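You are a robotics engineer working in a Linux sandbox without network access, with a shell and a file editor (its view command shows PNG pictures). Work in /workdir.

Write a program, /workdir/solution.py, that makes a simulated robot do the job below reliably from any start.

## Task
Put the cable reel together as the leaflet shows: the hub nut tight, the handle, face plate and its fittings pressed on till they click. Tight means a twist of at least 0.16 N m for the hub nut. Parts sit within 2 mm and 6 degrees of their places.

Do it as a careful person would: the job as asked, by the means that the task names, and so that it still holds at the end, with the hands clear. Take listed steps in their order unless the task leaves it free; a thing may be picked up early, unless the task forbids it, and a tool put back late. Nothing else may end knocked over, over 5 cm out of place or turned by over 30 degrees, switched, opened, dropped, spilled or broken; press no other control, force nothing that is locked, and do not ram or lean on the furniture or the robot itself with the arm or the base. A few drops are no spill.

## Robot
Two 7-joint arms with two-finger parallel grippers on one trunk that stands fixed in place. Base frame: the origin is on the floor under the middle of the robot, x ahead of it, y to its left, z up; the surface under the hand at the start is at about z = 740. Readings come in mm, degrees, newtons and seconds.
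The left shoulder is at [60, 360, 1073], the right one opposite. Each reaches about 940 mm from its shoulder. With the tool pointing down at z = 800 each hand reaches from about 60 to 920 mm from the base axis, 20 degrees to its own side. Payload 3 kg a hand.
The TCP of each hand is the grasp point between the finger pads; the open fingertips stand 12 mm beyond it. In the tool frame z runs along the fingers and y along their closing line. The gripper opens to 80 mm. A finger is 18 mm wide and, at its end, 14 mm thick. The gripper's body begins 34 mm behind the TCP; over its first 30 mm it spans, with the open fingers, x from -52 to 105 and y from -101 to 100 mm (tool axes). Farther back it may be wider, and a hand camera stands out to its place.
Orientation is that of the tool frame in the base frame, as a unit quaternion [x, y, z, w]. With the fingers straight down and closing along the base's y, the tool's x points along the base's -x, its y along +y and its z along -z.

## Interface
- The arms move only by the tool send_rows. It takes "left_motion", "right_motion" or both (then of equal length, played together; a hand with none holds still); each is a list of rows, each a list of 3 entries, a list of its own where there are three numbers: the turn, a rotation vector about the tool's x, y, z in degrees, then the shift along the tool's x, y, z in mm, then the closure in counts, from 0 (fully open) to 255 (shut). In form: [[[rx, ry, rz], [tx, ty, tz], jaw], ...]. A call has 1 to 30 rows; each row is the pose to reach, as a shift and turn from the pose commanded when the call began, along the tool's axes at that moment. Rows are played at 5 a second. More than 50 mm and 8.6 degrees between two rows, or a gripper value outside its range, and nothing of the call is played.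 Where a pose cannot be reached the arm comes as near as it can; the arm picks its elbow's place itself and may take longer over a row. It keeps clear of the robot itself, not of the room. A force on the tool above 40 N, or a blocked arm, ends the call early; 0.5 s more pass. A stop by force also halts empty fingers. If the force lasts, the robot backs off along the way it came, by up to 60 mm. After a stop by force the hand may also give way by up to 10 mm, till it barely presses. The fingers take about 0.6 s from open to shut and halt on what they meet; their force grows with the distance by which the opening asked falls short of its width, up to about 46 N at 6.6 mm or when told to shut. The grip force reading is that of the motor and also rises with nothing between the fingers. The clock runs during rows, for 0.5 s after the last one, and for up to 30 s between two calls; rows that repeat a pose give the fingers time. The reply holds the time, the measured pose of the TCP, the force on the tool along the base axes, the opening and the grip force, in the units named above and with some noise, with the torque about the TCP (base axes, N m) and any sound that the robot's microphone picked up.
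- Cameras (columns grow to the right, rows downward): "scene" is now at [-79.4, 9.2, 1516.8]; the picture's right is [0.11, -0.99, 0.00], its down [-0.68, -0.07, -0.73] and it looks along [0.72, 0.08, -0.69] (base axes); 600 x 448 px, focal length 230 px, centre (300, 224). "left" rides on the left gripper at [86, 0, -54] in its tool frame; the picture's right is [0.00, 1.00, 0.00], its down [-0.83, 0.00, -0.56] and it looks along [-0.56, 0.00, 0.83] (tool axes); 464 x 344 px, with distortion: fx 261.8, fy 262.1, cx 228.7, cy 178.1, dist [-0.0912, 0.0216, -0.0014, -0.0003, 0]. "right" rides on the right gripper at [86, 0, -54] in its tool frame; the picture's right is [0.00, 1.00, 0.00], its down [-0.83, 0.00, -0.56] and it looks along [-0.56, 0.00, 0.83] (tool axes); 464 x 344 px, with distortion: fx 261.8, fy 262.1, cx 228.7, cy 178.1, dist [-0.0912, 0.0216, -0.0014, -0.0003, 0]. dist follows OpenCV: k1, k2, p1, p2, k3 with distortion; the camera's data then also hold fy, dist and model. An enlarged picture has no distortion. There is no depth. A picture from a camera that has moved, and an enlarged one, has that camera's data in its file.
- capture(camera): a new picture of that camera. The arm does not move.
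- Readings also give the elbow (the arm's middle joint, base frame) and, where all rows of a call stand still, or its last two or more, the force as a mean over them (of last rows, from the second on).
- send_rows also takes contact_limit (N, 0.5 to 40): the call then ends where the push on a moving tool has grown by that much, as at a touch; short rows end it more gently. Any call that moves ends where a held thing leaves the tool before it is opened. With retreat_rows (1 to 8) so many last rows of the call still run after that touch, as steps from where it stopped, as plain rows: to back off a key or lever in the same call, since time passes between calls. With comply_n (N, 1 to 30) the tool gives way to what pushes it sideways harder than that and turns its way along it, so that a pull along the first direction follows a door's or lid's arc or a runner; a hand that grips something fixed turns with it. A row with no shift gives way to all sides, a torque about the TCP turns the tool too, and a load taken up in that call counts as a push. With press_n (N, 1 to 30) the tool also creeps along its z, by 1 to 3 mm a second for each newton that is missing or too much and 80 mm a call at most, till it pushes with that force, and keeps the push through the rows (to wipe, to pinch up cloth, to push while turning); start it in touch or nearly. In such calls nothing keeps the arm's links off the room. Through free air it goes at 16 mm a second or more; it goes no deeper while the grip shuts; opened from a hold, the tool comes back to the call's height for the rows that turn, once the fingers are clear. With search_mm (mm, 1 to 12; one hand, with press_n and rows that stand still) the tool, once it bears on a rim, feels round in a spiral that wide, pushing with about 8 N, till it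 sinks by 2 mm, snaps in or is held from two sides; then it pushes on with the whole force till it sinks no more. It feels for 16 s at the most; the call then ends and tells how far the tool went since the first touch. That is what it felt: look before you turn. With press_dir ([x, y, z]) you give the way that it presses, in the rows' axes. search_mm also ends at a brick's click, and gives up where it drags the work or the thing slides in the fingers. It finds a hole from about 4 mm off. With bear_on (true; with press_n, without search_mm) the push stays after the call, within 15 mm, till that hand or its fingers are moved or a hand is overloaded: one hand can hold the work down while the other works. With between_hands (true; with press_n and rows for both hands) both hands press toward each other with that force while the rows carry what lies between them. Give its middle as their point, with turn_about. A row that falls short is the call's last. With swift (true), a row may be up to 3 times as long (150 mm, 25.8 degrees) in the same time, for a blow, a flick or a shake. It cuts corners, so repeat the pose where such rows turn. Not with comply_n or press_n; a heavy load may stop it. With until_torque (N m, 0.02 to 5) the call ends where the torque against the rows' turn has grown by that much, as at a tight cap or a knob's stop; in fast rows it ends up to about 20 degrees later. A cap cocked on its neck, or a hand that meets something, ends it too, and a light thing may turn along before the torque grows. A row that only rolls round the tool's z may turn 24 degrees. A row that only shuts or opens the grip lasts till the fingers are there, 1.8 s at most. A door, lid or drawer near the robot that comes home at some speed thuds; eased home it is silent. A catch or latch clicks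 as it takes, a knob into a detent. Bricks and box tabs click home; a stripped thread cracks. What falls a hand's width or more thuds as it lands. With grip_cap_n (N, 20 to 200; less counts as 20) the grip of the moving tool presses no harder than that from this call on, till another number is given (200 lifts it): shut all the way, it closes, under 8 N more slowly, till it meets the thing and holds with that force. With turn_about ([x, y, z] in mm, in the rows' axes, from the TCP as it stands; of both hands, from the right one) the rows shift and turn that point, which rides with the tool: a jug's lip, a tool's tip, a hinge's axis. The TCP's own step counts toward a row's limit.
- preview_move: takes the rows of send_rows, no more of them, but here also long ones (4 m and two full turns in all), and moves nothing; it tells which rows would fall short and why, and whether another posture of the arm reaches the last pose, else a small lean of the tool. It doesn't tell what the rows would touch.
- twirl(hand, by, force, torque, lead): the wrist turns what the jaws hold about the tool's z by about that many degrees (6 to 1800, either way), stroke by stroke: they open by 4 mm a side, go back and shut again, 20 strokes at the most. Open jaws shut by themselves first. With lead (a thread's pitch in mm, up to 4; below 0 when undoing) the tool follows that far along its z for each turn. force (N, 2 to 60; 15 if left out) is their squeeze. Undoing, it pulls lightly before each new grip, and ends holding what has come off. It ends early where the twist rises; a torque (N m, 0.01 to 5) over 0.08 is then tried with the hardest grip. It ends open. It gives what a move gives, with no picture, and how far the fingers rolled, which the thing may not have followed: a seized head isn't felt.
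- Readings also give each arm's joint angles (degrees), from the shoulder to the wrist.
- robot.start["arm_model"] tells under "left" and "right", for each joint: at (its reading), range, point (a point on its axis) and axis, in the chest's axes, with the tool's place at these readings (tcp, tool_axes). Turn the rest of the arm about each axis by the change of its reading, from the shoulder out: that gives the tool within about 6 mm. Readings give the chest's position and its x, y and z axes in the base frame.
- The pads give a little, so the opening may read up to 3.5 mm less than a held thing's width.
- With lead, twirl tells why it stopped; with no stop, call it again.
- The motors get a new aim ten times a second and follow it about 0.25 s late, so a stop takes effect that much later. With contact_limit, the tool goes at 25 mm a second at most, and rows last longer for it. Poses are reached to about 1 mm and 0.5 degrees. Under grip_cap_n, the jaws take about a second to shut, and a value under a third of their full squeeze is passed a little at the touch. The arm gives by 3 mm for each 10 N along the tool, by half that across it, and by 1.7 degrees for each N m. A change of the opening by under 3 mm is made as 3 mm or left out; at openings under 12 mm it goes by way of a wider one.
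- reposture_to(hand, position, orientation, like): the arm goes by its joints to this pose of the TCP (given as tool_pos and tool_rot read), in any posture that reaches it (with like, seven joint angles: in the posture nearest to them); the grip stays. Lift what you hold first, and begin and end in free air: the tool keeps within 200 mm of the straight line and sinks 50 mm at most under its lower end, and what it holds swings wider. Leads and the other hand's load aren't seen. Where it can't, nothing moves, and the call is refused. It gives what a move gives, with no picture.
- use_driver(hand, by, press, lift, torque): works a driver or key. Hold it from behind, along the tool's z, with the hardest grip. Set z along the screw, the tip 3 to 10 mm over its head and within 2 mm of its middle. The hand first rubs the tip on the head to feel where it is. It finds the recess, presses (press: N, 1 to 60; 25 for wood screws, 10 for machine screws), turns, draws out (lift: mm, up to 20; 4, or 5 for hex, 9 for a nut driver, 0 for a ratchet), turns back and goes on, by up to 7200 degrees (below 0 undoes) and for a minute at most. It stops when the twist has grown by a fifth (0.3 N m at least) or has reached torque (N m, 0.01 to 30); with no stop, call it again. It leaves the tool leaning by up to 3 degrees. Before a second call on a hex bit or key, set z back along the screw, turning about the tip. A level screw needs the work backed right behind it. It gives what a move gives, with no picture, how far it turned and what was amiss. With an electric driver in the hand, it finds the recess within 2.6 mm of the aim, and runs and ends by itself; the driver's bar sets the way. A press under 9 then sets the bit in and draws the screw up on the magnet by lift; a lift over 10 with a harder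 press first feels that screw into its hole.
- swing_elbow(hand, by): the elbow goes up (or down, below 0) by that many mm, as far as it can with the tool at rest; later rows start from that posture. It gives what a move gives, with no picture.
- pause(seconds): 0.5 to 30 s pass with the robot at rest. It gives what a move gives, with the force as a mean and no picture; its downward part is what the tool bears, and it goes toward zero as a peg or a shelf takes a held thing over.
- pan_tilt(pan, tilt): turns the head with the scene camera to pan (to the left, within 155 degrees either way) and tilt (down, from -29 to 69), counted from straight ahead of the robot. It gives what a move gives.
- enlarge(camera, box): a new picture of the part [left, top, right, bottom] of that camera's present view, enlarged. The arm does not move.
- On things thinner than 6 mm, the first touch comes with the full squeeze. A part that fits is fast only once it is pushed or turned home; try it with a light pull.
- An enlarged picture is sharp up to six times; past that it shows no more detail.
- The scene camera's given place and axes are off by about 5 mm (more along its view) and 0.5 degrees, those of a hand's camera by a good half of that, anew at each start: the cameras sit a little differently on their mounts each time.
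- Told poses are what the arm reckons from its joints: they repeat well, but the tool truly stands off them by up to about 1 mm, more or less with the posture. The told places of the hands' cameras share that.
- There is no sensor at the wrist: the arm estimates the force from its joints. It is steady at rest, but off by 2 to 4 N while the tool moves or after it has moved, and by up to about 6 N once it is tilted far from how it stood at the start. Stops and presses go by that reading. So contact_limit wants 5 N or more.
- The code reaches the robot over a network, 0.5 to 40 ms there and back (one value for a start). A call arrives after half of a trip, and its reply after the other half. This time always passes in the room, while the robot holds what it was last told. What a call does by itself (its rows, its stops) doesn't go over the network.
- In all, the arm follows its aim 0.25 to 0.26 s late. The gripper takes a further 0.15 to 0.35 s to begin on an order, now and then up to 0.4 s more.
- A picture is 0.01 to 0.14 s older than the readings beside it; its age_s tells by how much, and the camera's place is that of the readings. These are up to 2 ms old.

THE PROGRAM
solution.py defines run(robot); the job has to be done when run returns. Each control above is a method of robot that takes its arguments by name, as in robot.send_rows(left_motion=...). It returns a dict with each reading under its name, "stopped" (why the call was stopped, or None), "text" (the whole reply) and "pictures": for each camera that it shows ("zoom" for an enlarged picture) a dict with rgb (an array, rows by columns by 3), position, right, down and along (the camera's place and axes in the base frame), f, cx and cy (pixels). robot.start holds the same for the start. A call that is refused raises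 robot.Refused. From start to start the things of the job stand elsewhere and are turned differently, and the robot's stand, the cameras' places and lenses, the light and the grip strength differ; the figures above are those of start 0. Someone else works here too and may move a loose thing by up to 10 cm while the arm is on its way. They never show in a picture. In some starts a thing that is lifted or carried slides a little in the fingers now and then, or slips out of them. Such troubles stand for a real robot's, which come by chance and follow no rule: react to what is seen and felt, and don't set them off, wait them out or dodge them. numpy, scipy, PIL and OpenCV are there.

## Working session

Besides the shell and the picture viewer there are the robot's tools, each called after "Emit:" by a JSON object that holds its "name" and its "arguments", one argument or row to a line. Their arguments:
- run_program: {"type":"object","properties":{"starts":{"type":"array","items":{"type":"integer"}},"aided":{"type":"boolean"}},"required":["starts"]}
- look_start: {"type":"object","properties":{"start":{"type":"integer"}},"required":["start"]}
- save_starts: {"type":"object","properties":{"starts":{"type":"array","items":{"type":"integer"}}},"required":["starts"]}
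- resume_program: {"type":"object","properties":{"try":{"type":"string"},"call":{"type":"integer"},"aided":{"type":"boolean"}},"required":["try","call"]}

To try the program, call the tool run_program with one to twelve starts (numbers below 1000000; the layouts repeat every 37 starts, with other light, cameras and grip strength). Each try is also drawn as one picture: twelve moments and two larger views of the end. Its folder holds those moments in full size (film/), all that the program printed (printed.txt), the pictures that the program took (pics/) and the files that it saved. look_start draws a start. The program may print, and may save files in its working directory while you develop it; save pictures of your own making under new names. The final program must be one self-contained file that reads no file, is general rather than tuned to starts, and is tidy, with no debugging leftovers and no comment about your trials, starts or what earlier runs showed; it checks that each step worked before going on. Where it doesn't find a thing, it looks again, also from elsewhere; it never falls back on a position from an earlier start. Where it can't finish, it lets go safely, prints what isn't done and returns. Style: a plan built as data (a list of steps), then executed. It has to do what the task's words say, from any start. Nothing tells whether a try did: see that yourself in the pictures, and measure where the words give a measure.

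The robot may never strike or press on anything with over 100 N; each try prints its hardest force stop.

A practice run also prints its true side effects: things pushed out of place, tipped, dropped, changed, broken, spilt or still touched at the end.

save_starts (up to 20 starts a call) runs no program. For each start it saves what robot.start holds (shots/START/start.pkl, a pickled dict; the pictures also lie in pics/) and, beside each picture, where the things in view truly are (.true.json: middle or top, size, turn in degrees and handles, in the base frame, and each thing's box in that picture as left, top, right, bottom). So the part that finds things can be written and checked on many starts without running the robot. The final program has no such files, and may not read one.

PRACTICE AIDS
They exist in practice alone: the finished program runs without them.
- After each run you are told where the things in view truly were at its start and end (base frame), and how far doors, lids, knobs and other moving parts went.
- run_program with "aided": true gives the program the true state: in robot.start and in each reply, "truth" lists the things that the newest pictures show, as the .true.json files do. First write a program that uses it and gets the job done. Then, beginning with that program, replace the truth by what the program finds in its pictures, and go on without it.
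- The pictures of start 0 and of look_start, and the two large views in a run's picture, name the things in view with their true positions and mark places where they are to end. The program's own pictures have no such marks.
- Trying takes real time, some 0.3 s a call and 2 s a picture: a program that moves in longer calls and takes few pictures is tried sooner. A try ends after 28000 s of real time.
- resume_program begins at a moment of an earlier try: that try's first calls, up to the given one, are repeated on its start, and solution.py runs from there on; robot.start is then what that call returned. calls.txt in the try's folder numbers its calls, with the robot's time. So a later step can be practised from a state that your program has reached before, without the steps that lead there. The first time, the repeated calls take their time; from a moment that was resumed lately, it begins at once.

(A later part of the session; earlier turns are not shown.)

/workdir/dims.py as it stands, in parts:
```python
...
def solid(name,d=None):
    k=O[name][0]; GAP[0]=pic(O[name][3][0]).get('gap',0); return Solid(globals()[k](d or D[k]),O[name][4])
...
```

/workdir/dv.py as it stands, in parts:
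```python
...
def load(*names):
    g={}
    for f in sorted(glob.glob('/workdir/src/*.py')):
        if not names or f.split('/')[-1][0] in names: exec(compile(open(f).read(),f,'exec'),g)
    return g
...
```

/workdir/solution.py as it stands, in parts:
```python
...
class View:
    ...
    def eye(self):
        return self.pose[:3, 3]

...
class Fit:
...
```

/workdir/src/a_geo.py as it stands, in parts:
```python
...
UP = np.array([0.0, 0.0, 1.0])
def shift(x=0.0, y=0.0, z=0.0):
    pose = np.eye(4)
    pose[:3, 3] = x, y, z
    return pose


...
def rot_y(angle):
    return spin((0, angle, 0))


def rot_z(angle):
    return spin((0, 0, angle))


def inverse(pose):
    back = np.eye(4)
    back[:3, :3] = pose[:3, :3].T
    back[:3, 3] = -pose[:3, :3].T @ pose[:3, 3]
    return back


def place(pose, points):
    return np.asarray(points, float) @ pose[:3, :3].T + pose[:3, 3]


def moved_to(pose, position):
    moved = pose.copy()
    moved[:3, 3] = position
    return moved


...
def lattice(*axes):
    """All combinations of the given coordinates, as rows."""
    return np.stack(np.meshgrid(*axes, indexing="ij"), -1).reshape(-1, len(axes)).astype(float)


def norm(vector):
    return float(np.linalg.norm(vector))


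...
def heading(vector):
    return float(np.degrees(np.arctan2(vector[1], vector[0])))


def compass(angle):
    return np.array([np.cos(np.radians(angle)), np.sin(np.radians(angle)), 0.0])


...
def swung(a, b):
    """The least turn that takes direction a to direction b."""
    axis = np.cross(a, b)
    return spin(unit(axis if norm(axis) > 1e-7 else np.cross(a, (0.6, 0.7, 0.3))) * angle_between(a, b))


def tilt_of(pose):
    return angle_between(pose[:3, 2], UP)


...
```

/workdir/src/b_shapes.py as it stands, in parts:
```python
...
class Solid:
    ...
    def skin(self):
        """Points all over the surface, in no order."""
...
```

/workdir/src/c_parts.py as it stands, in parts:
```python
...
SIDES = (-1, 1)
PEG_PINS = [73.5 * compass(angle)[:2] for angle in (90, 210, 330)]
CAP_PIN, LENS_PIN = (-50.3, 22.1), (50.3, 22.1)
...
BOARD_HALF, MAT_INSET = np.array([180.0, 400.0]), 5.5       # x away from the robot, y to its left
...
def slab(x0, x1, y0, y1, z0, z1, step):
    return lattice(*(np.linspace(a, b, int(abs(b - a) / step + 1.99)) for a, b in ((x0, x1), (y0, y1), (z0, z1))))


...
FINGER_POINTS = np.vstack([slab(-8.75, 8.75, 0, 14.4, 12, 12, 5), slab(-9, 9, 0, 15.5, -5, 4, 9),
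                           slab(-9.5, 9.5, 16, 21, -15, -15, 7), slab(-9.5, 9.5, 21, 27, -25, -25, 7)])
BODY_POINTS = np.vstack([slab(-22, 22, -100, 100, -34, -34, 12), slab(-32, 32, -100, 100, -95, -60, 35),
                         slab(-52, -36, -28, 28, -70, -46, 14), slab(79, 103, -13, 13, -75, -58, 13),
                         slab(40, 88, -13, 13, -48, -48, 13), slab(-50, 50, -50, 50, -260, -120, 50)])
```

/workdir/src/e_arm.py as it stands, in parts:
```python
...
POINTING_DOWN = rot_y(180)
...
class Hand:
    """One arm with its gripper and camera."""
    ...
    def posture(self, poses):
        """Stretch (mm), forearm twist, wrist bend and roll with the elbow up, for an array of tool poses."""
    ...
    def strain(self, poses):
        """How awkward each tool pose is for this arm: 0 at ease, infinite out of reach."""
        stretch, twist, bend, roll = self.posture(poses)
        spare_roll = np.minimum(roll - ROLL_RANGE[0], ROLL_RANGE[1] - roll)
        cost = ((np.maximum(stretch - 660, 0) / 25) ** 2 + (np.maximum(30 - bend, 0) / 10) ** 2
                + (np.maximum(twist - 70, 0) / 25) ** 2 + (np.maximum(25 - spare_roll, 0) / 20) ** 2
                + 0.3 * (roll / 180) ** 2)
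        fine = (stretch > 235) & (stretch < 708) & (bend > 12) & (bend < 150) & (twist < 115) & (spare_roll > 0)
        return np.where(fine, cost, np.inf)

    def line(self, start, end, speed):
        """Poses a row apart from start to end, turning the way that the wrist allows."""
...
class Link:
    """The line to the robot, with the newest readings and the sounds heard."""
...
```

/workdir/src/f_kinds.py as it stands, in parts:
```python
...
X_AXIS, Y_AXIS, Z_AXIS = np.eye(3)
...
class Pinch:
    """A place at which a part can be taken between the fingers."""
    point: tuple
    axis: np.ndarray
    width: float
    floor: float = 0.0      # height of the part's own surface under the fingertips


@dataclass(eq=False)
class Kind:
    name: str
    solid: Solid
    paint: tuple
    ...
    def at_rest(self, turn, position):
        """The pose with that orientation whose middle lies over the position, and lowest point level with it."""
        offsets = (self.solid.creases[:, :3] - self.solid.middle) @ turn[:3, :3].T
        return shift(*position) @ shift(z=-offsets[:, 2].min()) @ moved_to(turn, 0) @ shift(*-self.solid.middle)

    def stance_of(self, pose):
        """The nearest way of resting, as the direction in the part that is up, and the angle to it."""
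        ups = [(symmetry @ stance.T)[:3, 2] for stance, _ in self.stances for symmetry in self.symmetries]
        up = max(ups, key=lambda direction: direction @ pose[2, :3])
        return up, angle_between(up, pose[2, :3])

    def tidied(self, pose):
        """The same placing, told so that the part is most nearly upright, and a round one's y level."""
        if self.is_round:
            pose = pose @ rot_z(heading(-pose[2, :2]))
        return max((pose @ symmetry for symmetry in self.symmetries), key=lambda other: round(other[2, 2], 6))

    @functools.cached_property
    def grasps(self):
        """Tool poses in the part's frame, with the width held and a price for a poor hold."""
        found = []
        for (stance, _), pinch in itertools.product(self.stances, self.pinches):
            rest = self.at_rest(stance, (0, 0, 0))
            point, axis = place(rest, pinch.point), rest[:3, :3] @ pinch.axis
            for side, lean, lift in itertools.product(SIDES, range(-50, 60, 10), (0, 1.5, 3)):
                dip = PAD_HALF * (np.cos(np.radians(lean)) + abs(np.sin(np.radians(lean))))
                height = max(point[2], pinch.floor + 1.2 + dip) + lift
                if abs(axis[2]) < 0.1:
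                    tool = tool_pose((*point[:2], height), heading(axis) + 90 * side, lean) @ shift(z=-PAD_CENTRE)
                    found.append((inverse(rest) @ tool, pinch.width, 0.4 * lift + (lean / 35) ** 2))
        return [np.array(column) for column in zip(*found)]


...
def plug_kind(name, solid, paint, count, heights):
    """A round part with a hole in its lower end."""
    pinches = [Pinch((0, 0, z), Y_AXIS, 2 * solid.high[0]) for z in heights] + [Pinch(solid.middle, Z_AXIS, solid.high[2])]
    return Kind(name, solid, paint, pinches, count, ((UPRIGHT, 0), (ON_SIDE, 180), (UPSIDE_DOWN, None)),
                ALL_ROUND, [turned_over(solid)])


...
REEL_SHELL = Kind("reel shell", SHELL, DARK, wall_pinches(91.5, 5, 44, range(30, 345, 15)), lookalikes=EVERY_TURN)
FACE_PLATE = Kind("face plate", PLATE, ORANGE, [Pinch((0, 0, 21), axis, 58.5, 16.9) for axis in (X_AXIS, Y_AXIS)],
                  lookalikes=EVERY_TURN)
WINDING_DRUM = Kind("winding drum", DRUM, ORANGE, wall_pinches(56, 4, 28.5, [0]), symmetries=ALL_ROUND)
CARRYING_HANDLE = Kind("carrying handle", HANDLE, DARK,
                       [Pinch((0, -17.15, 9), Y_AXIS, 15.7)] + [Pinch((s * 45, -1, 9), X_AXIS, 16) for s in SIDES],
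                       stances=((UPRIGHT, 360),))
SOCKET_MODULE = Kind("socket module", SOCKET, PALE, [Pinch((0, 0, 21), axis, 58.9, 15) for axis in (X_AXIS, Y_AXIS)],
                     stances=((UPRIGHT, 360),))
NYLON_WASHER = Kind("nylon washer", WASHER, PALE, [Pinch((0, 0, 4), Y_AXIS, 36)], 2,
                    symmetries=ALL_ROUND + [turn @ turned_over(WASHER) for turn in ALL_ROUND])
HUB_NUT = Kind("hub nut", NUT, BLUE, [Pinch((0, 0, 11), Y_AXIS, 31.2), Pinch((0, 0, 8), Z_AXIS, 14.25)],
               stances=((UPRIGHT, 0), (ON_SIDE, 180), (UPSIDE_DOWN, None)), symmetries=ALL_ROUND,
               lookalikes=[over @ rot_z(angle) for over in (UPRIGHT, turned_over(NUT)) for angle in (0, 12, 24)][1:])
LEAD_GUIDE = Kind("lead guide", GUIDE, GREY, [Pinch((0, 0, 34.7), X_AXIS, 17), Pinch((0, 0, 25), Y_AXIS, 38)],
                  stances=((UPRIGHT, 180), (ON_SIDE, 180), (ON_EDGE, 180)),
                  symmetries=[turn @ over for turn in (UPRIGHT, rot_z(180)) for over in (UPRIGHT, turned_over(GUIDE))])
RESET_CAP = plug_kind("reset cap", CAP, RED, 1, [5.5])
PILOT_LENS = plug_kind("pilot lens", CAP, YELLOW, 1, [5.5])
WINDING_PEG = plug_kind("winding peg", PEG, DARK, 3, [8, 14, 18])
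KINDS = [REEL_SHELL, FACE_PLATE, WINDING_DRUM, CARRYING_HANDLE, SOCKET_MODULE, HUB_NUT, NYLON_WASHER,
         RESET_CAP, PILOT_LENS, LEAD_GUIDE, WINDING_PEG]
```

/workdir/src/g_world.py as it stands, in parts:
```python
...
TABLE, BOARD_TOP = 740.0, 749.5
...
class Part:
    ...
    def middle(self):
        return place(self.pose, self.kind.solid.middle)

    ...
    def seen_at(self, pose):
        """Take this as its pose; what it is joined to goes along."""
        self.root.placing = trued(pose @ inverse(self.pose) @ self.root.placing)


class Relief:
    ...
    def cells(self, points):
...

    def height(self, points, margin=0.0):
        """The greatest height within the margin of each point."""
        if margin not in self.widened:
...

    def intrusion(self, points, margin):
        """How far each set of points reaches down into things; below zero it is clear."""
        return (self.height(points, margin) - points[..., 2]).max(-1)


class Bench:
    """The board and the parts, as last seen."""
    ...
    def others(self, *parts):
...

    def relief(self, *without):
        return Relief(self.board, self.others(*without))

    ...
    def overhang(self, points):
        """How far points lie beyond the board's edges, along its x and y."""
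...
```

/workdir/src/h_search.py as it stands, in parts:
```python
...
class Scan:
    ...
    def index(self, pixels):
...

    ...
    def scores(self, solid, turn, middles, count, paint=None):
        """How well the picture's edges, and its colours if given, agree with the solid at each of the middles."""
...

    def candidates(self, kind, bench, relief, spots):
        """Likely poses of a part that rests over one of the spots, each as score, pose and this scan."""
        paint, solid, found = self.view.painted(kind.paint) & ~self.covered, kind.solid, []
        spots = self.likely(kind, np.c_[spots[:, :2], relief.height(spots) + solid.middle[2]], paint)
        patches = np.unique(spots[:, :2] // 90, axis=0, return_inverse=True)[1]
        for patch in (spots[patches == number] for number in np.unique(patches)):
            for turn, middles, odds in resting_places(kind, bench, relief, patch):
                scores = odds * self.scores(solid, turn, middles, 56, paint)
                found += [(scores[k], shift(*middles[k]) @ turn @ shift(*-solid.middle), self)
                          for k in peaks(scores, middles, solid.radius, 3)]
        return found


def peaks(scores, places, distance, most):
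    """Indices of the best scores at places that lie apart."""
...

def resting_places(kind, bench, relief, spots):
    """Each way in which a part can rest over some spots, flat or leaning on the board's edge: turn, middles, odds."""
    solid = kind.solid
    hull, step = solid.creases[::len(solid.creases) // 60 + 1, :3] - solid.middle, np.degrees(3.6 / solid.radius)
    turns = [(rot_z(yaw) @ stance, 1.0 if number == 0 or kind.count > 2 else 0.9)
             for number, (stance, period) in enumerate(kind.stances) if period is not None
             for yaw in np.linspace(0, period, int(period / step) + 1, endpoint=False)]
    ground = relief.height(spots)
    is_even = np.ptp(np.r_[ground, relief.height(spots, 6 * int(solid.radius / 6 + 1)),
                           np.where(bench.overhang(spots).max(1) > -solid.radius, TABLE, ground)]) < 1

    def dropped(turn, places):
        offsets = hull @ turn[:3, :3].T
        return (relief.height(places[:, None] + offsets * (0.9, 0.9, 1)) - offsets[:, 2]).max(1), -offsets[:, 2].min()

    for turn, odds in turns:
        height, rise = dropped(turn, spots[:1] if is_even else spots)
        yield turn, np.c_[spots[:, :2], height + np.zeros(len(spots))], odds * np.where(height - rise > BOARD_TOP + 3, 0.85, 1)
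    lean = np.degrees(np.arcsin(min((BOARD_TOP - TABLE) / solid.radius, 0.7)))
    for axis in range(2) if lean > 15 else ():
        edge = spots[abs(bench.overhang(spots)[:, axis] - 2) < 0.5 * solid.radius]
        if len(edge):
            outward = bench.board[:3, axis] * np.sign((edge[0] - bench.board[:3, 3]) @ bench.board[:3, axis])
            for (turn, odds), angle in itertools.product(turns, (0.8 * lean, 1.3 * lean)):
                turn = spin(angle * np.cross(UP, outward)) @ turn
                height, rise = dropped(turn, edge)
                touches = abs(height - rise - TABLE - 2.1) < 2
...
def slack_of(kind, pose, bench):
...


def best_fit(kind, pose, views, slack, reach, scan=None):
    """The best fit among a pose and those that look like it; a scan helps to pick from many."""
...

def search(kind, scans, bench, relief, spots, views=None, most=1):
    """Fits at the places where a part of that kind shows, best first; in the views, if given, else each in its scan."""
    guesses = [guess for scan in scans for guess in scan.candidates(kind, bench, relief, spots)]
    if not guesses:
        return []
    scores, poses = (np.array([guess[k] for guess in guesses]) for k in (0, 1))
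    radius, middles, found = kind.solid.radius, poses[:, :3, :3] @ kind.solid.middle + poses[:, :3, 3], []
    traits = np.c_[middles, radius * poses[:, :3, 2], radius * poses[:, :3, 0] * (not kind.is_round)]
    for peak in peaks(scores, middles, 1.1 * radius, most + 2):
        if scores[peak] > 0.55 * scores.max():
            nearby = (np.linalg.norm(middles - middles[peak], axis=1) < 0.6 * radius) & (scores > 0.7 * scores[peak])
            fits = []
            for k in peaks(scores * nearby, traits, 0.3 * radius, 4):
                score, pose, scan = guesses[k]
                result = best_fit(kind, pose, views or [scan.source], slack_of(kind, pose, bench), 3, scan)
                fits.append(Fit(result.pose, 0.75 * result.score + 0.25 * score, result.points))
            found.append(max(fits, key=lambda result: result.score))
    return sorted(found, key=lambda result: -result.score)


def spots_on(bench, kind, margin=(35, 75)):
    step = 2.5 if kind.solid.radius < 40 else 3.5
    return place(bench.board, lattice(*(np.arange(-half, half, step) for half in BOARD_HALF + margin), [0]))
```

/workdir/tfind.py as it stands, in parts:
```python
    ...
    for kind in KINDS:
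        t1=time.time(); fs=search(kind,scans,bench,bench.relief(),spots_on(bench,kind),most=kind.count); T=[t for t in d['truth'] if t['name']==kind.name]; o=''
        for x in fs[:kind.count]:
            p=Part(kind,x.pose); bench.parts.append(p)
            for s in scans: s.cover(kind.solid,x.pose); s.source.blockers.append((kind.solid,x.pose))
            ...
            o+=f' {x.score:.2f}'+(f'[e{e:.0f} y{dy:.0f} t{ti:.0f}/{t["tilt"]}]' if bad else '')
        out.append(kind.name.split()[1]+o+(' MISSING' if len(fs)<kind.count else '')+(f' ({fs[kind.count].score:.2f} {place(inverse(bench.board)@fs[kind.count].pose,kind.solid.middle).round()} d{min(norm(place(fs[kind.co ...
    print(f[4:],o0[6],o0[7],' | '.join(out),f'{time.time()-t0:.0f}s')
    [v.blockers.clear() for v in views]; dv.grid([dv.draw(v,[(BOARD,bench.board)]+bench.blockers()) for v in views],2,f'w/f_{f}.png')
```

View /workdir/w/m.png

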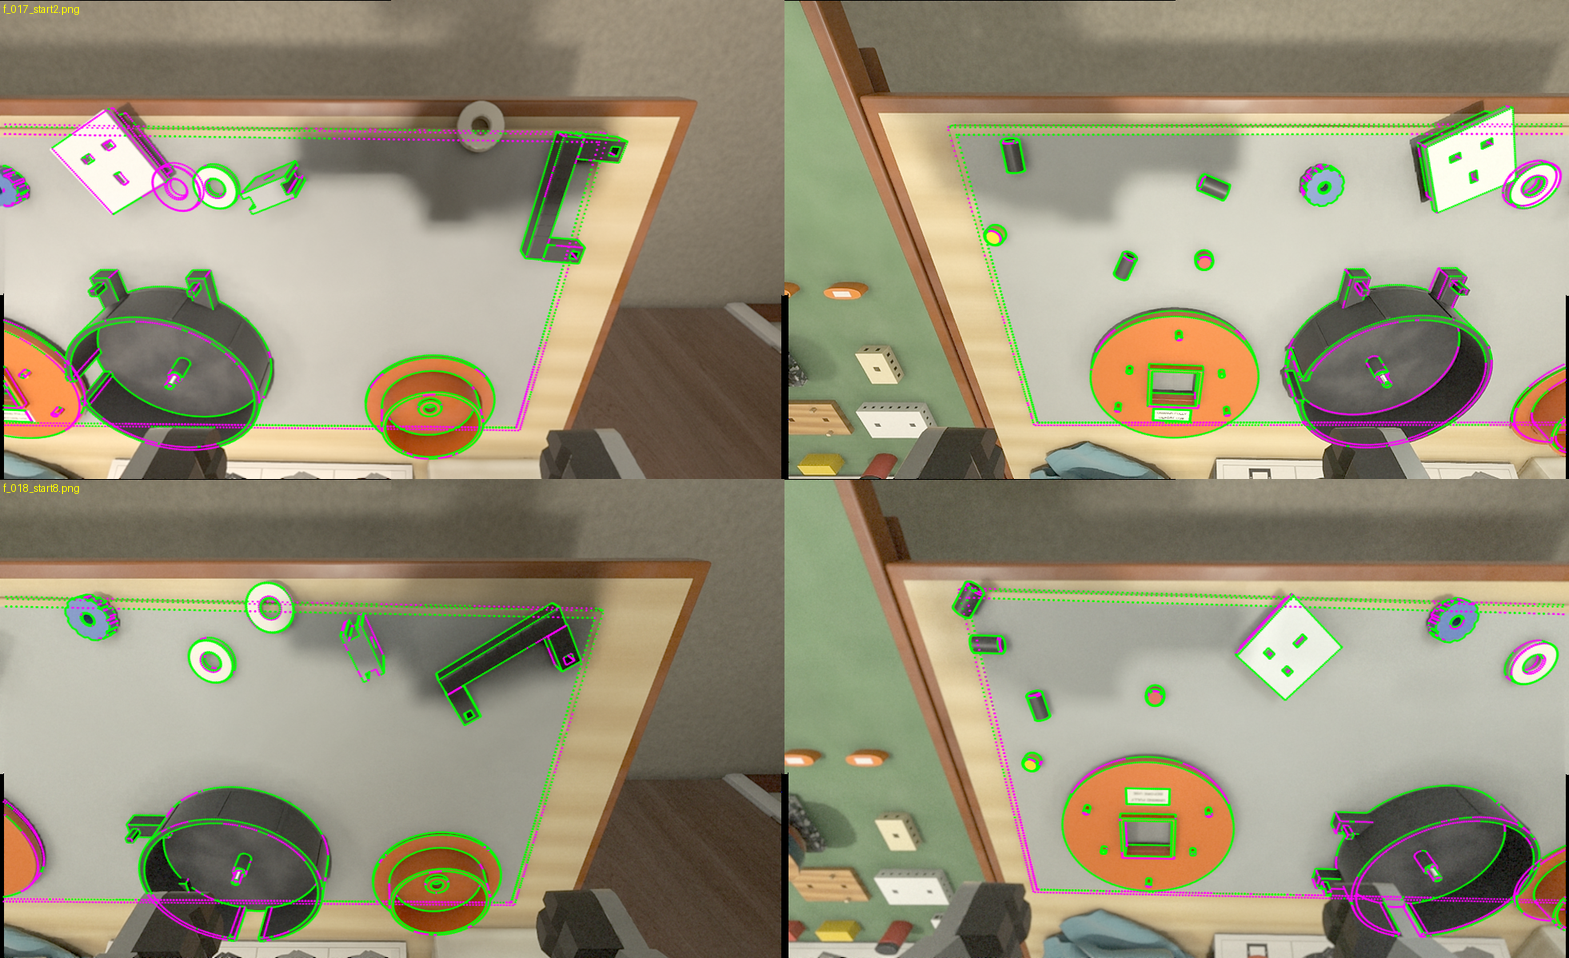

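```bash
cd /workdir
python - <<'EOF'
p='/workdir/src/g_world.py'; s=open(p).read()
s=s.replace('''    def intrusion(self''','''    @functools.cached_property
    def distances(self):
        return self.CELL * cv2.distanceTransform((self.heights < BOARD_TOP + 2).astype(np.uint8), cv2.DIST_L2, 5)

    def room(self, points):
        """How far each point lies, sideways, from the nearest thing."""
        return self.distances.reshape(-1)[self.cells(points)]

    def intrusion(self''')
s=s.replace('''    def relief(self, *without):''','''    def joined_to(self, part):
        return [other for other in self.parts if other.root is part.root]

    def relief(self, *without):''')
open(p,'w').write(s)
p='/workdir/src/h_search.py'; s=open(p).read()
s=s.replace('''    ground = relief.height(spots)
    is_even = np.ptp(np.r_[ground, relief.height(spots, 6 * int(solid.radius / 6 + 1)),
                           np.where(bench.overhang(spots).max(1) > -solid.radius, TABLE, ground)]) < 1
''','''    is_even = min(relief.room(spots).min(), -bench.overhang(spots).max()) > solid.radius
''')
s=s.replace('''        yield turn, np.c_[spots[:, :2], height + np.zeros(len(spots))], odds * np.where(height - rise > BOARD_TOP + 3, 0.85, 1)
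''','''        height = height + np.zeros(len(spots))
        below = height - rise < ceiling
        if below.any():
            yield turn, np.c_[spots[:, :2], height][below], odds
''')
s=s.replace("def resting_places(kind, bench, relief, spots):","def resting_places(kind, bench, relief, spots, ceiling):")
s=s.replace("def candidates(self, kind, bench, relief, spots):","def candidates(self, kind, bench, relief, spots, ceiling):").replace("resting_places(kind, bench, relief, patch)","resting_places(kind, bench, relief, patch, ceiling)")
s=s.replace("np.c_[spots[:, :2], relief.height(spots) + solid.middle[2]]","np.c_[spots[:, :2], np.minimum(relief.height(spots), ceiling) + solid.middle[2]]")
s=s.replace('''def search(kind, scans, bench, relief, spots, views=None, most=1):
    """Fits at the places where a part of that kind shows, best first; in the views, if given, else each in its scan."""
    guesses = [guess for scan in scans for guess in scan.candidates(kind, bench, relief, spots)]
    if not guesses:
        return []
''','''def search(kind, scans, bench, relief, spots, views=None, ceiling=BOARD_TOP + 3):
    """The best fit of a part that rests under the ceiling over one of the spots; in the views, or else in one scan."""
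    guesses = [guess for scan in scans for guess in scan.candidates(kind, bench, relief, spots, ceiling)]
    if not guesses:
        return Fit(np.eye(4))
''')
a=s.index("    for peak in peaks(scores, middles, 1.1"); b=s.index("def spots_on")
s=s[:a]+'''    for peak in peaks(scores, middles, 1.1 * radius, 3):
        nearby = (np.linalg.norm(middles - middles[peak], axis=1) < 0.6 * radius) & (scores > 0.7 * scores.max())
        for k in peaks(scores * nearby, traits, 0.3 * radius, 4):
            score, pose, scan = guesses[k]
            result = best_fit(kind, pose, views or [scan.source], slack_of(kind, pose, bench), 3, scan)
            found.append(Fit(result.pose, 0.75 * result.score + 0.25 * score, result.points))
    return max(found, key=lambda result: result.score)


'''+s[b:]
open(p,'w').write(s)
p='/workdir/src/f_kinds.py'; s=open(p).read()
s=s.replace('''                    found.append((inverse(rest) @ tool, pinch.width, 0.4 * lift + (lean / 35) ** 2))
''','''                    grasp = inverse(rest) @ tool
                    points = np.vstack([finger_points(opening_for(pinch.width)), BODY_POINTS])
                    if self.solid.depth(place(grasp, points)).max() < -0.7:
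                        found.append((grasp, pinch.width, pinch.price + 0.4 * lift))
''')
s=s.replace('''    floor: float = 0.0      # height of the part's own surface under the fingertips
''','''    floor: float = 0.0      # height of the part's own surface under the fingertips
    price: float = 0.0      # of a hold that is less sure than others


def opening_for(width):
    return np.maximum(width + 8, 14)
''')
s=s.replace("[Pinch((s * 45, -1, 9), X_AXIS, 16) for s in SIDES]","[Pinch((s * 45, 1, 9), X_AXIS, 16, price=3) for s in SIDES]")
s=s.replace("Pinch((0, 0, 25), Y_AXIS, 38)]","Pinch((0, 0, 25), Y_AXIS, 38, price=1)]")
s=s.replace('''    pinches = [Pinch((0, 0, z), Y_AXIS, 2 * solid.high[0]) for z in heights] + [Pinch(solid.middle, Z_AXIS, solid.high[2])]
''','''    pinches = [Pinch((0, 0, z), Y_AXIS, 2 * solid.high[0], price=abs(z - heights[0]) / 8) for z in heights]
    pinches.append(Pinch(solid.middle, Z_AXIS, solid.high[2], price=1))
''').replace("[8, 14, 18]","[16, 12, 8, 20]")
open(p,'w').write(s)
p='/workdir/src/c_parts.py'; s=open(p).read()
s+='''

def finger_points(gap):
    return np.vstack([(FINGER_POINTS + (0, gap / 2, 0)) * (1, side, 1) for side in SIDES])
'''
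open(p,'w').write(s)
p='/workdir/src/e_arm.py'; s=open(p).read()
s=s.replace("(bend > 12)","(bend > 7)")
open(p,'w').write(s)
p='/workdir/tfind.py'; s=open(p).read()
a=s.index("        t1=time.time(); fs=search"); b=s.index("            p=Part(kind")
s=s[:a]+'''        t1=time.time(); T=[t for t in d['truth'] if t['name']==kind.name]; o=''
        for _ in range(kind.count):
            x=search(kind,scans,bench,bench.relief(),spots_on(bench,kind))
'''+s[b:]
a=s.index("        out.append(kind.name"); b=s.index("    print(f[4:]")
s=s[:a]+"        out.append(kind.name.split()[1]+o)\n    pickle.dump((bench.board,[(p.kind.name,p.pose) for p in bench.parts]),open(f'w/bench_{f[9:]}.pkl','wb'))\n"+s[b:]
open(p,'w').write(s)
EOF
cat > src/i_planner.py <<'EOF'


# ---------------------------------------------------------------- choosing hands, grasps and ways

RELAY_PRICE = 6.0       # of putting a part down to take it anew


def tool_prices(hand, relief, tools, gaps):
    """How awkward and how crowded each tool pose is; infinite where it can't be taken."""
    prices = np.full(len(tools), np.inf)
    live = np.flatnonzero((tools[:, 2, 2] < -0.45) & (abs(tools[:, 2, 1]) < 0.25))
    prices[live] = hand.strain(tools[live]) + (np.degrees(np.arccos(-tools[live, 2, 2].clip(-1))) / 40) ** 2
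    for gap in np.unique(gaps):
        for points, limits in ((finger_points(gap), ((1.5, -0.3, np.inf), (3, -0.3, 2.5), (6, -0.3, 0.7))),
                               (BODY_POINTS, ((6, -1.5, np.inf), (9, -5, 1.5)))):
            live = np.flatnonzero(np.isfinite(prices) & (gaps == gap))
            world = points @ tools[live, :3, :3].transpose(0, 2, 1) + tools[live, None, :3, 3]
            for margin, depth, price in limits:
                prices[live[relief.intrusion(world, margin) > depth]] += price
    return prices


def grasp_prices(hand, relief, kind, poses, wanted):
    """For each of the kind's grasps its price at the best of some equivalent poses of the part, and that pose."""
    grasps, widths, _ = kind.grasps
    prices = np.full((len(poses), len(grasps)), np.inf)
    tools = (poses[:, None] @ grasps[wanted]).reshape(-1, 4, 4)
    gaps = np.tile(opening_for(widths[wanted]), len(poses))
    prices[:, wanted] = tool_prices(hand, relief, tools, gaps).reshape(len(poses), -1)
    return prices.min(0), poses[prices.argmin(0)]


def cheapest(prices, count):
    order = np.argsort(prices)[:count]
    return order[np.isfinite(prices[order])]


@dataclass
class Hop:
    """One carry of a part by one hand."""
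    price: float
    hand: Hand = None
    grasp: np.ndarray = None    # the tool in the part's frame
    width: float = 0.0
    start: np.ndarray = None    # poses of the part
    end: np.ndarray = None
    is_last: bool = True


class Planner:
    def __init__(self, bench, hands):
        self.bench, self.hands = bench, hands

    def route(self, part, goal, hands=None):
        """The first hop of the best way to bring a part to its goal: straight there, or to a place to take it anew."""
        kind, relief, hands = part.kind, self.bench.relief(part), hands or self.hands
        grasps, widths, holds = kind.grasps
        symmetries, every = np.array(kind.symmetries), np.arange(len(grasps))
        slant = (np.degrees(np.arccos(-grasps[:, 2, 2].clip(-1, 1))) / 25) ** 2
        takes = {hand: grasp_prices(hand, relief, kind, kind.tidied(part.pose) @ symmetries, every) for hand in hands}
        gives = {hand: grasp_prices(hand, relief, kind, goal @ symmetries, every) for hand in self.hands}
        endings = {hand: gives[hand][0] + holds + np.minimum(slant, (180 - 25 * slant ** 0.5) ** 2 / 625) for hand in self.hands}

        def hop(hand, prices, ends, is_last):
            k = np.argmin(takes[hand][0] + prices)
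            return Hop(takes[hand][0][k] + prices[k], hand, grasps[k], widths[k], takes[hand][1][k], ends[k], is_last)

        hops = [hop(hand, endings[hand], gives[hand][1], True) for hand in hands]
        if min(option.price for option in hops) > RELAY_PRICE + min(takes[hand][0].min() for hand in hands) + 1:
            for rest in self.rests(part, goal, relief):
                onward = min(np.min(grasp_prices(hand, relief, kind, rest @ symmetries, cheapest(endings[hand], 30))[0]
                                    + endings[hand]) for hand in self.hands)
                onward = RELAY_PRICE + min(onward, 30 + tilt_of(kind.tidied(rest)) / 6)
                for hand, (slope, price) in itertools.product(hands, ((0, 0), (-10, 1.5), (10, 1.5))[:1 + 2 * kind.is_round]):
                    tipped = shift(*kind.solid.middle) @ rot_y(slope) @ shift(*-kind.solid.middle)
                    ends = shift(z=0.5 + 0.13 * abs(slope)) @ rest @ symmetries @ tipped
                    bound = min(option.price for option in hops) - onward - price
                    wanted = np.flatnonzero(takes[hand][0] + holds < bound)
                    prices, ends = grasp_prices(hand, relief, kind, ends, wanted)
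                    hops.append(hop(hand, prices + holds + price + onward, ends, False))
        return min(hops, key=lambda option: option.price)

    def rests(self, part, goal, relief):
        """Poses at which a part could be put down on the way, in the open."""
        kind = part.kind
        spots = place(self.bench.board, lattice(*(np.arange(-half, half, 10) for half in BOARD_HALF), [0]))
        size = 0.5 * norm((kind.solid.high - kind.solid.low)[:2]) / (1.4 if kind.solid.radius > 70 else 1)
        room, inside = relief.room(spots) - size, -self.bench.overhang(spots).max(1) - min(size, 40)
        way = np.linalg.norm(spots - part.middle, axis=1) + np.linalg.norm(spots - goal[:3, 3], axis=1)
        prices = way / 300 + sum(reach_price(hand, spots).clip(0, 8) for hand in self.hands) + np.exp(2 - room / 25)
        for k in peaks(np.where((room > 8) & (inside > 15), 100 - prices, 0), spots, 70, 4):
            for stance, period in kind.stances[:2]:
                for yaw in range(0, 360, 360 if kind.is_round and not period else 30):
                    yield kind.at_rest(rot_z(yaw) @ stance, spots[k])

    def clearance(self, hand, start, end, without=()):
        """The least height of the tool at which it and its load pass over all things between two poses."""
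        points = np.vstack([finger_points(hand.gap), BODY_POINTS])
        if hand.load is not None:
            points = np.vstack([points, place(inverse(hand.pose) @ hand.load.pose, hand.load.kind.solid.skin[:400])])
        path = np.array([moved_to(pose, pose[:3, 3] * (1, 1, 0)) for pose in [start] + hand.line(start, end, 50)])
        world = points @ path[:, :3, :3].transpose(0, 2, 1) + path[:, None, :3, 3]
        return self.bench.relief(hand.load, *without).intrusion(world, 9).max()

    def best_tool(self, tools, gap, without=(), favourite=None):
        """The price, hand and pose of the easiest among some tool poses."""
        relief, tools = self.bench.relief(*without), np.array(tools)
        prices = np.array([tool_prices(hand, relief, tools, np.full(len(tools), gap)) + 1.5 * (hand is not favourite)
                           for hand in self.hands])
        side, k = np.unravel_index(prices.argmin(), prices.shape)
        return prices[side, k], self.hands[side], tools[k]

    def better_place(self, shell, work, at_any_price=False):
        """A hop that slides the reel to where the work on it (parts, each with a point of the shell) is easier, or None."""
        bench, members = self.bench, self.bench.joined_to(shell)
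        relief, here = bench.relief(*members), shell.pose
        rim = np.array([94 * compass(angle) for angle in range(0, 360, 12)])
        bow = np.vstack([slab(-53, 53, -147, -147, 0, 0, 12)] + [slab(s * 53, s * 53, -135, -90, 0, 0, 12) for s in SIDES])
        body = np.vstack([rim, bow if len(members) > 1 else bow[bow[:, 1] > -115]])
        moves = lattice(np.arange(-240, 241, 15), np.arange(-240, 241, 15), np.arange(-180, 180, 15))
        poses = np.array([rot_z(yaw) @ moved_to(here, 0) for yaw in range(-180, 180, 15)] * (len(moves) // 24))
        poses[:, :3, 3] = here[:3, 3] + moves * (1, 1, 0)

        def spread(points):
            return np.asarray(points, float) @ poses[:, :3, :3].transpose(0, 2, 1) + poses[:, None, :3, 3]

        stays = ~moves.any(1)
        room = relief.room(spread(np.vstack([rim, bow, bow * (1, 1.12, 1)]))).min(1)
        support = -bench.overhang(spread([(0, 0, 0), (-45, -105, 0), (45, -105, 0)])).max(2) - (55, 5, 5)
        prices = (np.where(stays, 0, 4 + np.hypot(moves[:, 0], moves[:, 1]) / 150 + abs(moves[:, 2]) / 120)
                  + np.where(support.min(1) > 0, 0, np.where(stays, 8, np.inf))
                  + np.where(room > 8, 0, np.where(stays, 8, np.inf)))
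        for part, point in work:
            takes = np.array([[reach_price(hand, part.middle, 735, 45)] for hand in self.hands])
            gives = np.array([reach_price(hand, spread([point])[:, 0]) for hand in self.hands])
            prices += np.minimum((takes + gives).min(0), takes.min() + gives.min(0) + RELAY_PRICE)
            gap = np.linalg.norm(poses[:, :2, 3] - part.middle[:2], axis=1) - 94
            prices += (np.maximum(90 - gap, 0) / 30) ** 2
        for k in cheapest(np.where(stays & at_any_price, np.inf, prices), 1500):
            if stays[k]:
                return None
            path = np.array([place(slid(here, poses[k], share), body) for share in np.linspace(0, 1, 16)])
            if relief.room(path).min() >= min(7, relief.room(path[0]).min()):
                hop = self.slide(members, poses[k] @ inverse(here), relief)
                if hop[1].price < 14:
                    return hop
        return None

    def slide(self, members, motion, relief):
        """The part by which the reel is best given a motion, and the hop for it."""
        options = []
        for member, hand in itertools.product(members, self.hands):
            if member.kind in (REEL_SHELL, CARRYING_HANDLE):
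                grasps, widths, holds = member.kind.grasps
                start, end = member.pose, motion @ member.pose
                prices = holds + grasp_prices(hand, relief, member.kind, end[None], np.flatnonzero(holds < 0.5))[0]
                if np.isfinite(prices).any():
                    prices += grasp_prices(hand, self.bench.relief(member), member.kind, start[None], cheapest(prices, 200))[0]
                    rolls = [hand.sign * hand.posture(pose @ grasps)[3] for pose in (start, end)]
                    prices[abs(rolls[1] - rolls[0] - heading(motion[:3, 0])) > 90] = np.inf
                k = prices.argmin()
                options.append((member, Hop(prices[k], hand, grasps[k], widths[k], start, end)))
        return min(options, key=lambda option: option[1].price)


def reach_price(hand, points, easy=690, scale=30):
    """A rough price of working at the points, from their distance alone."""
    return (np.maximum(np.linalg.norm((points - hand.shoulder)[..., :2], axis=-1) - easy, 0) / scale) ** 2


def slid(start, end, share):
    """A pose on the way between two poses that differ by a level shift and turn."""
    turn = heading((end @ inverse(start))[:3, 0])
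    return moved_to(rot_z(share * turn) @ start, start[:3, 3] + share * (end[:3, 3] - start[:3, 3]))
EOF
cat > tplan.py <<'EOF'
"""dry run of the planner on benches found offline"""
import sys,time,pickle,glob,numpy as np,cv2,dv
cv2.setNumThreads(1)
globals().update(dv.load()); np.set_printoptions(suppress=True,linewidth=200,precision=1)
K={k.name:k for k in KINDS}
class R: pass
for s in sys.argv[1:]:
    r=R(); r.start=pickle.load(open(f'shots/{s}/start.pkl','rb')); link=Link(r); hands=[Hand(link,x) for x in ('left','right')]
    B,ps=pickle.load(open(f'w/bench_{s}.pkl','rb')); bench=Bench(B); bench.parts=[Part(K[n],p) for n,p in ps]; pl=Planner(bench,hands); t0=time.time()
    for p in bench.parts:
        up,ang=p.kind.stance_of(p.pose)
        if ang<21:
            P=moved_to(swung(p.pose[:3,:3]@up,UP)@p.pose,0); m=p.middle; z=BOARD_TOP if bench.overhang(m).max()<0 else TABLE; p.placing=p.kind.at_rest(P,(m[0],m[1],z))
    get=lambda k:[p for p in bench.parts if p.kind is k]
    shell,plate=get(REEL_SHELL)[0],get(FACE_PLATE)[0]; W=get(NYLON_WASHER); G=get(WINDING_PEG)
    A=[(get(CARRYING_HANDLE)[0],shell,shift(0,-122.4,16.8),0),(get(LEAD_GUIDE)[0],shell,shift(90,0,9),0),(W[0],shell,shift(z=8.5),8),(get(WINDING_DRUM)[0],shell,shift(z=16.8),0),(W[1],shell,shift(z=25.4),0),(get(HUB_NUT)[0],shell,shift(z=34),7)]
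    Bs=[(plate,shell,shift(z=47.5),0),(get(SOCKET_MODULE)[0],plate,shift(z=9.4),0),(get(RESET_CAP)[0],plate,shift(*CAP_PIN,17.5),0),(get(PILOT_LENS)[0],plate,shift(*LENS_PIN,17.5),0)]+[(g,plate,shift(*pin,17),0) for g,pin in zip(G,PEG_PINS)]
    o=[]
    for phase in (A,Bs):
        h=pl.better_place(shell,[(p,seat[:3,3]) for p,_,seat,_ in phase])
        if h:
            m,hop=h; a=shell.pose; m.seen_at(hop.end); o.append(f'SLIDE {hop.hand.side[0]} {hop.price:.0f} {a[:2,3].round()}->{shell.pose[:2,3].round()} {heading(a[:3,0]):.0f}->{heading(shell.pose[:3,0]):.0f}')
        for p,host,seat,drop in phase:
            t=p.kind.name.split()[1][:4]
            for n in range(4):
                hop=pl.route(p,host.pose@seat@shift(z=drop))
                if not np.isfinite(hop.price): t+=' NONE'; break
                t+=f' {hop.hand.side[0]}{hop.price:.0f}'+(f'/{tilt_of(hop.end@hop.grasp@POINTING_DOWN):.0f}' if hop.is_last and tilt_of(hop.end@hop.grasp@POINTING_DOWN)>5 else '')
                if hop.is_last: break
                up,_=p.kind.stance_of(hop.end); p.placing=p.kind.at_rest(moved_to(swung(hop.end[:3,:3]@up,UP)@hop.end,0),(*place(hop.end,p.kind.solid.middle)[:2],BOARD_TOP)); t+='>'
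            p.host,p.placing=host,seat; o.append(t)
    print(s,'|'.join(o),f'{time.time()-t0:.0f}s',flush=True)
EOF
export OMP_NUM_THREADS=1; (python tfind.py 017_start{0,1,2,3,4,5,6,7} > w/a.txt 2>&1 &  python tfind.py 017_start9 018_start{8,10,12,13,15,17,19} > w/b.txt 2>&1; wait); cat w/a.txt w/b.txt | grep -o -E '^start[0-9]+|[a-z]+[ .0-9]+\[e[^|]*|Error.*' | tr '\n' ' '; echo; python tplan.py 0 1
```

```text
start0 start1 washer 0.85[e1 y0 t15/0] 0.80  start2 washer 0.86 0.76[e2 y0 t14/29]  start3 start4 washer 0.86 0.85[e1 y0 t15/0]  start5 start6 nut 0.52[e5 y0 t6/40]  start7 washer 0.83 0.82[e2 y0 t18/0]  start9 washer 0.82 0.80[e2 y0 t16/0]  lens 0.79[e6 y0 t41/0]  peg 0.81 0.78[e7 y0 t90/90] 0.78 36s start8 washer 0.85[e1 y0 t18/0] 0.85  start10 peg 0.89 0.83 0.74[e7 y0 t101/127] 31s start12 start13 peg 0.77 0.76 0.67[e7 y0 t95/62] 31s start15 start17 start19 
0 SLIDE l 0 [792. 204.]->[747. 204.] 109->-176|hand l0|guid l0|wash l0/10|drum l0|wash l1|nut l0|SLIDE l 0 [747. 204.]->[687. 234.] -176->-176|plat l8/40|modu l1/10|cap l0|lens r1/20|peg r5/40|peg l9/50|peg l56> l7/40 3s
1 SLIDE l 0 [689. 145.]->[689. 130.] -164->-164|hand l2/20|guid l0/10|wash l1/10|drum l0|wash l0/10|nut l3/20|SLIDE l 0 [689. 130.]->[614.  55.] -164->-164|plat r0|modu l0|cap l0|lens l0|peg r15> l0|peg l54> l5/40|peg l9/50 4s
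```

```bash
cd /workdir && export OMP_NUM_THREADS=1; (python tplan.py 2 3 4 5 6 7 8 > w/a.txt 2>&1 &  python tplan.py 9 10 12 13 15 17 19 > w/b.txt 2>&1; wait); cat w/a.txt w/b.txt
```

```text
2 SLIDE l 0 [811. 122.]->[751. 272.] -90->-120|hand l1|guid l1|wash l0|drum l1/10|wash NONE|nut l0|SLIDE l 0 [751. 272.]->[691. 287.] -120->-135|plat r7> l0|modu l0|cap l0/10|lens r4/30|peg l11> l0|peg l5/40|peg l8/40 3s
3 hand l1/10|guid l0/10|wash r0|drum l0|wash r1/20|nut l0/10|SLIDE r 0 [672.  82.]->[552. 127.] -73->-73|plat r0|modu r0/10|cap l0|lens r0/10|peg l0/10|peg l6/40|peg l7/40 2s
4 SLIDE l 0 [790. 113.]->[745. 218.] 5->-115|hand l1/10|guid l1/10|wash l0/10|drum l0|wash l0/10|nut l0|SLIDE l 0 [745. 218.]->[580.  98.] -115->110|plat r0|modu l0|cap r0|lens r0|peg r52> r52> l6/40|peg r7/50|peg l6/40 3s
5 SLIDE l 0 [707. 231.]->[707. 201.] 95->170|hand l2/10|guid l0/10|wash l0/10|drum l0|wash l0/10|nut r5/30|SLIDE l 0 [707. 201.]->[527. 231.] 170->170|plat r0|modu r0|cap l1/10|lens r0|peg l51> r9/60|peg r5/40|peg l12/60 3s
6 hand l0/10|guid r0|wash r2/20|drum l0|wash l1/10|nut NONE|SLIDE l 0 [716. 117.]->[611. 102.] -150->-45|plat r0|modu l0|cap r0|lens l0|peg r53> r52> r52> r52>|peg r8/40|peg r8/40 4s
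7 SLIDE l 0 [787.  87.]->[727. 147.] 97->-158|hand l0|guid l0/10|wash l0|drum l0|wash l0/10|nut l0/10|SLIDE l 0 [727. 147.]->[577. 102.] -158->97|plat r0|modu r0|cap r0|lens r0|peg l53> l6/40|peg r7/50|peg r8/40 3s
8 SLIDE l 0 [698.  74.]->[638. 149.] -2->13|hand l1/10|guid l1/20|wash r0/10|drum l0|wash l0/10|nut l0/10|SLIDE r 0 [638. 149.]->[533.  74.] 13->13|plat r0|modu l0|cap l0|lens r0/10|peg l8/40|peg r51> l6/40|peg l9/40 3s
9 hand l1/10|guid r0|wash r0/10|drum l0|wash r0|nut r0/10|SLIDE l 0 [661. -29.]->[586. -14.] -90->-90|plat r0|modu l0|cap r0|lens NONE|peg r54> r5/40|peg r14> r0|peg l52> l9/40 5s
10 SLIDE l 0 [810. 168.]->[765. 273.] -90->-165|hand l0/10|guid l0|wash l2|drum l0|wash l1|nut l0|SLIDE l 0 [765. 273.]->[630. 183.] -165->-180|plat NONE|modu l0|cap l0|lens r0|peg l0|peg r10> l0|peg NONE 3s
12 hand l2/20|guid r1/10|wash r0|drum l0|wash l3/30|nut l0|plat l0|modu l0/10|cap l0|lens l0|peg r53> l8/40|peg l17/60|peg l52> r5/40 4s
13 SLIDE l 0 [760. 112.]->[715. 142.] -126->-126|hand l1/10|guid r0|wash l1/10|drum l0|wash l0|nut r4/20|SLIDE l 0 [715. 142.]->[535. 247.] -126->159|plat r1/10|modu l0/10|cap l0|lens l0/10|peg r52> r5/40|peg r6/40|peg l6/40 2s
15 SLIDE l 0 [791.  16.]->[716. 106.] -60->-120|hand l1/10|guid l0|wash NONE|drum l0|wash l0/10|nut l0|SLIDE l 0 [716. 106.]->[596.  61.] -120->105|plat r0|modu l0|cap r0|lens r0/10|peg r8/50|peg r13/60|peg r9/40 3s
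17 SLIDE l 0 [760. -30.]->[700.  30.] -90->-150|hand l1/10|guid r0|wash r0|drum l0|wash l0|nut l0|SLIDE l 0 [700.  30.]->[625. -75.] -150->-150|plat r0|modu r0/10|cap r0/10|lens r0|peg r57> r10> r0|peg r5/40|peg r7/40 3s
19 SLIDE l 0 [828.  89.]->[753. 224.] -110->-140|hand l1/10|guid l0/10|wash l0|drum l0|wash l0/10|nut l0|SLIDE l 0 [753. 224.]->[633.  59.] -140->100|plat r2/20|modu r0|cap r0/10|lens r0|peg r53> r7/50|peg l10/40|peg r4/40 3s
```

```bash
cd /workdir && cat > w/t.py <<'EOF'
import sys; sys.path.insert(0,'/workdir')
import numpy as np,cv2,dv,pickle,glob,collections
globals().update(dv.load()); np.set_printoptions(suppress=True,linewidth=200,precision=1)
K={k.name:k for k in KINDS}
class R: pass
for s,name,idx in ((10,'face plate',0),(15,'nylon washer',1),(10,'winding peg',2)):
    r=R(); r.start=pickle.load(open(f'shots/{s}/start.pkl','rb')); link=Link(r); hands=[Hand(link,x) for x in ('left','right')]
    B,ps=pickle.load(open(f'w/bench_{s}.pkl','rb')); bench=Bench(B); bench.parts=[Part(K[n],p) for n,p in ps]
    p=[p for p in bench.parts if p.kind.name==name][idx]; print(s,name,p.middle,place(inverse(B),p.middle),p.pose[:3,2],heading(p.pose[:3,0]),[norm((p.middle-h.shoulder)[:2]) for h in hands], len(p.kind.grasps[0]))
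    print('  near',[(q.kind.name,(q.middle-p.middle).round()) for q in bench.others(p) if norm(q.middle-p.middle)<110])
    if 'plate' in name:
        T=p.pose@p.kind.grasps[0][::3]; print(np.c_[np.array(hands[1].posture(T)).T,hands[1].strain(T),T[:,:3,2]*10][hands[1].posture(T)[0]<730])
print({k.name:len(k.grasps[0]) for k in KINDS})
EOF
python w/t.py
```

```text
10 face plate [860.1 -79.8 761.2] [ 110.  -250.1   11.8] [ 0. -0.  1.] -95.4722315251317 [912.9773695232086, 847.7205602605997] 117
  near []
[[ 710.8   12.6   42.6 -146.1    inf    3.4   -0.3   -9.4]
 [ 693.4   27.5   27.4 -132.8    2.     4.9   -0.5   -8.7]
 [ 688.8   50.2   19.6 -112.8    2.5    6.4   -0.6   -7.7]
 [ 701.8   65.9   19.5  -99.7    4.     7.6   -0.7   -6.5]
 [ 688.8   50.2   19.6   67.2    2.5    6.4   -0.6   -7.7]
 [ 693.4   27.5   27.4   47.2    1.9    4.9   -0.5   -8.7]
 [ 710.8   12.6   42.6   33.9    inf    3.4   -0.3   -9.4]
 [ 729.4   44.1   61.7   88.4    inf    0.6    6.4   -7.7]
 [ 728.1   55.8   62.8   80.9    inf    0.7    7.6   -6.4]
 [ 729.4   44.1   61.7  -91.6    inf    0.6    6.4   -7.7]]
15 nylon washer [526.4 117.9 753.5] [-172.9  148.1    4. ] [-0.  0.  1.] 4.530594490489186 [525.5354846495313, 667.7973883973486] 66
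  near [('nylon washer', array([ -7., -66.,  -0.])), ('lead guide', array([ 54., -59.,  17.]))]
10 winding peg [563.4 -88.  759.4] [-186.7 -257.9    9.9] [-0.9 -0.5 -0.2] -156.09606230002285 [673.8523824063005, 572.1936499991084] 858
  near [('winding peg', array([ 46., -45.,   2.]))]
{'reel shell': 1257, 'face plate': 117, 'winding drum': 58, 'carrying handle': 118, 'socket module': 132, 'hub nut': 264, 'nylon washer': 66, 'reset cap': 264, 'pilot lens': 264, 'lead guide': 264, 'winding peg': 858}
```

```bash
cd /workdir && cat >> w/t.py <<'EOF'
r=R(); r.start=pickle.load(open(f'shots/10/start.pkl','rb')); link=Link(r); hands=[Hand(link,x) for x in ('left','right')]
p=[p for p in bench.parts if p.kind.name=='face plate'][0]; rel=bench.relief(p); T=p.pose@p.kind.grasps[0]; st=hands[1].strain(T); T=T[np.isfinite(st)]
for t in T[::3]:
    w=place(t,BODY_POINTS); i=rel.height(w,6)-w[:,2]; print(t[:3,2]*10,t[:3,1]*10,i.max(),BODY_POINTS[i.argmax()],place(inverse(B),w[i.argmax()]),rel.intrusion(place(t,finger_points(66.5)),1.5))
EOF
python w/t.py | tail -7
```

```text
  near [('winding peg', array([ 46., -45.,   2.]))]
{'reel shell': 1257, 'face plate': 117, 'winding drum': 58, 'carrying handle': 118, 'socket module': 132, 'hub nut': 264, 'nylon washer': 66, 'reset cap': 264, 'pilot lens': 264, 'lead guide': 264, 'winding peg': 858}
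[ 4.9 -0.5 -8.7] [ -1. -10.  -0.] -45.80651363633035 [-52.  28. -46.] [  38.  -271.3   45.9] -16.965311625885874
[ 6.4 -0.6 -7.7] [ -1. -10.  -0.] -33.833370797026305 [-52.  28. -46.] [  36.1 -271.1   33.9] -16.953128736275062
[ 7.6 -0.7 -6.5] [ -1. -10.  -0.] -21.346398291379273 [-52.  28. -46.] [  36.4 -271.1   21.4] -16.939667549731666
[ 6.4 -0.6 -7.7] [ 1. 10.  0.] -10.411318205421708 [103. -13. -58.] [  -9.  -251.6   10.5] -16.953128736275062
[ 4.9 -0.5 -8.7] [ 1. 10.  0.] -29.656545010199693 [ 88. -13. -48.] [   7.4 -253.2   29.7] -16.965311625885874
```

```bash
cd /workdir && sed "s|if not np.isfinite(hop.price): t+=' NONE'; break|if not np.isfinite(hop.price):\n                    rel=bench.relief(p); print(p.kind.name,p.pose.round(2),[grasp_prices(h,rel,p.kind,p.kind.tidied(p.pose)@np.array(p.kind.symmetries),np.arange(len(p.kind.grasps[0])))[0].min() for h in hands],len(list(pl.rests(p,host.pose@seat,rel)))); break|" tplan.py > w/t2.py && PYTHONPATH=. python w/t2.py 10
```

```text
Traceback (most recent call last):
  File "/workdir/w/t2.py", line 2, in <module>
    import sys,time,pickle,glob,numpy as np,cv2,dv
ModuleNotFoundError: No module named 'cv2'
```

```bash
cd /workdir && echo $PYTHONPATH; PYTHONPATH=$PYTHONPATH:. python w/t2.py 10
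```

```text
face plate [[ -0.1   1.    0.  860.1]
 [ -1.   -0.1  -0.  -79.8]
 [ -0.   -0.    1.  749.5]
 [  0.    0.    0.    1. ]] [np.float64(inf), np.float64(2.322261485349415)] 48
winding peg [[ -0.   -0.5  -0.9 573.9]
 [ -0.    0.9  -0.5 -82.2]
 [  1.   -0.   -0.  747. ]
 [  0.    0.    0.    1. ]] [np.float64(inf), np.float64(inf)] 52
10 SLIDE l 0 [810. 168.]->[765. 273.] -90->-165|hand l0/10|guid l0|wash l2|drum l0|wash l1|nut l0|SLIDE l 0 [765. 273.]->[630. 183.] -165->-180|plat|modu l0|cap l0|lens r0|peg l0|peg r10> l0|peg 3s
```

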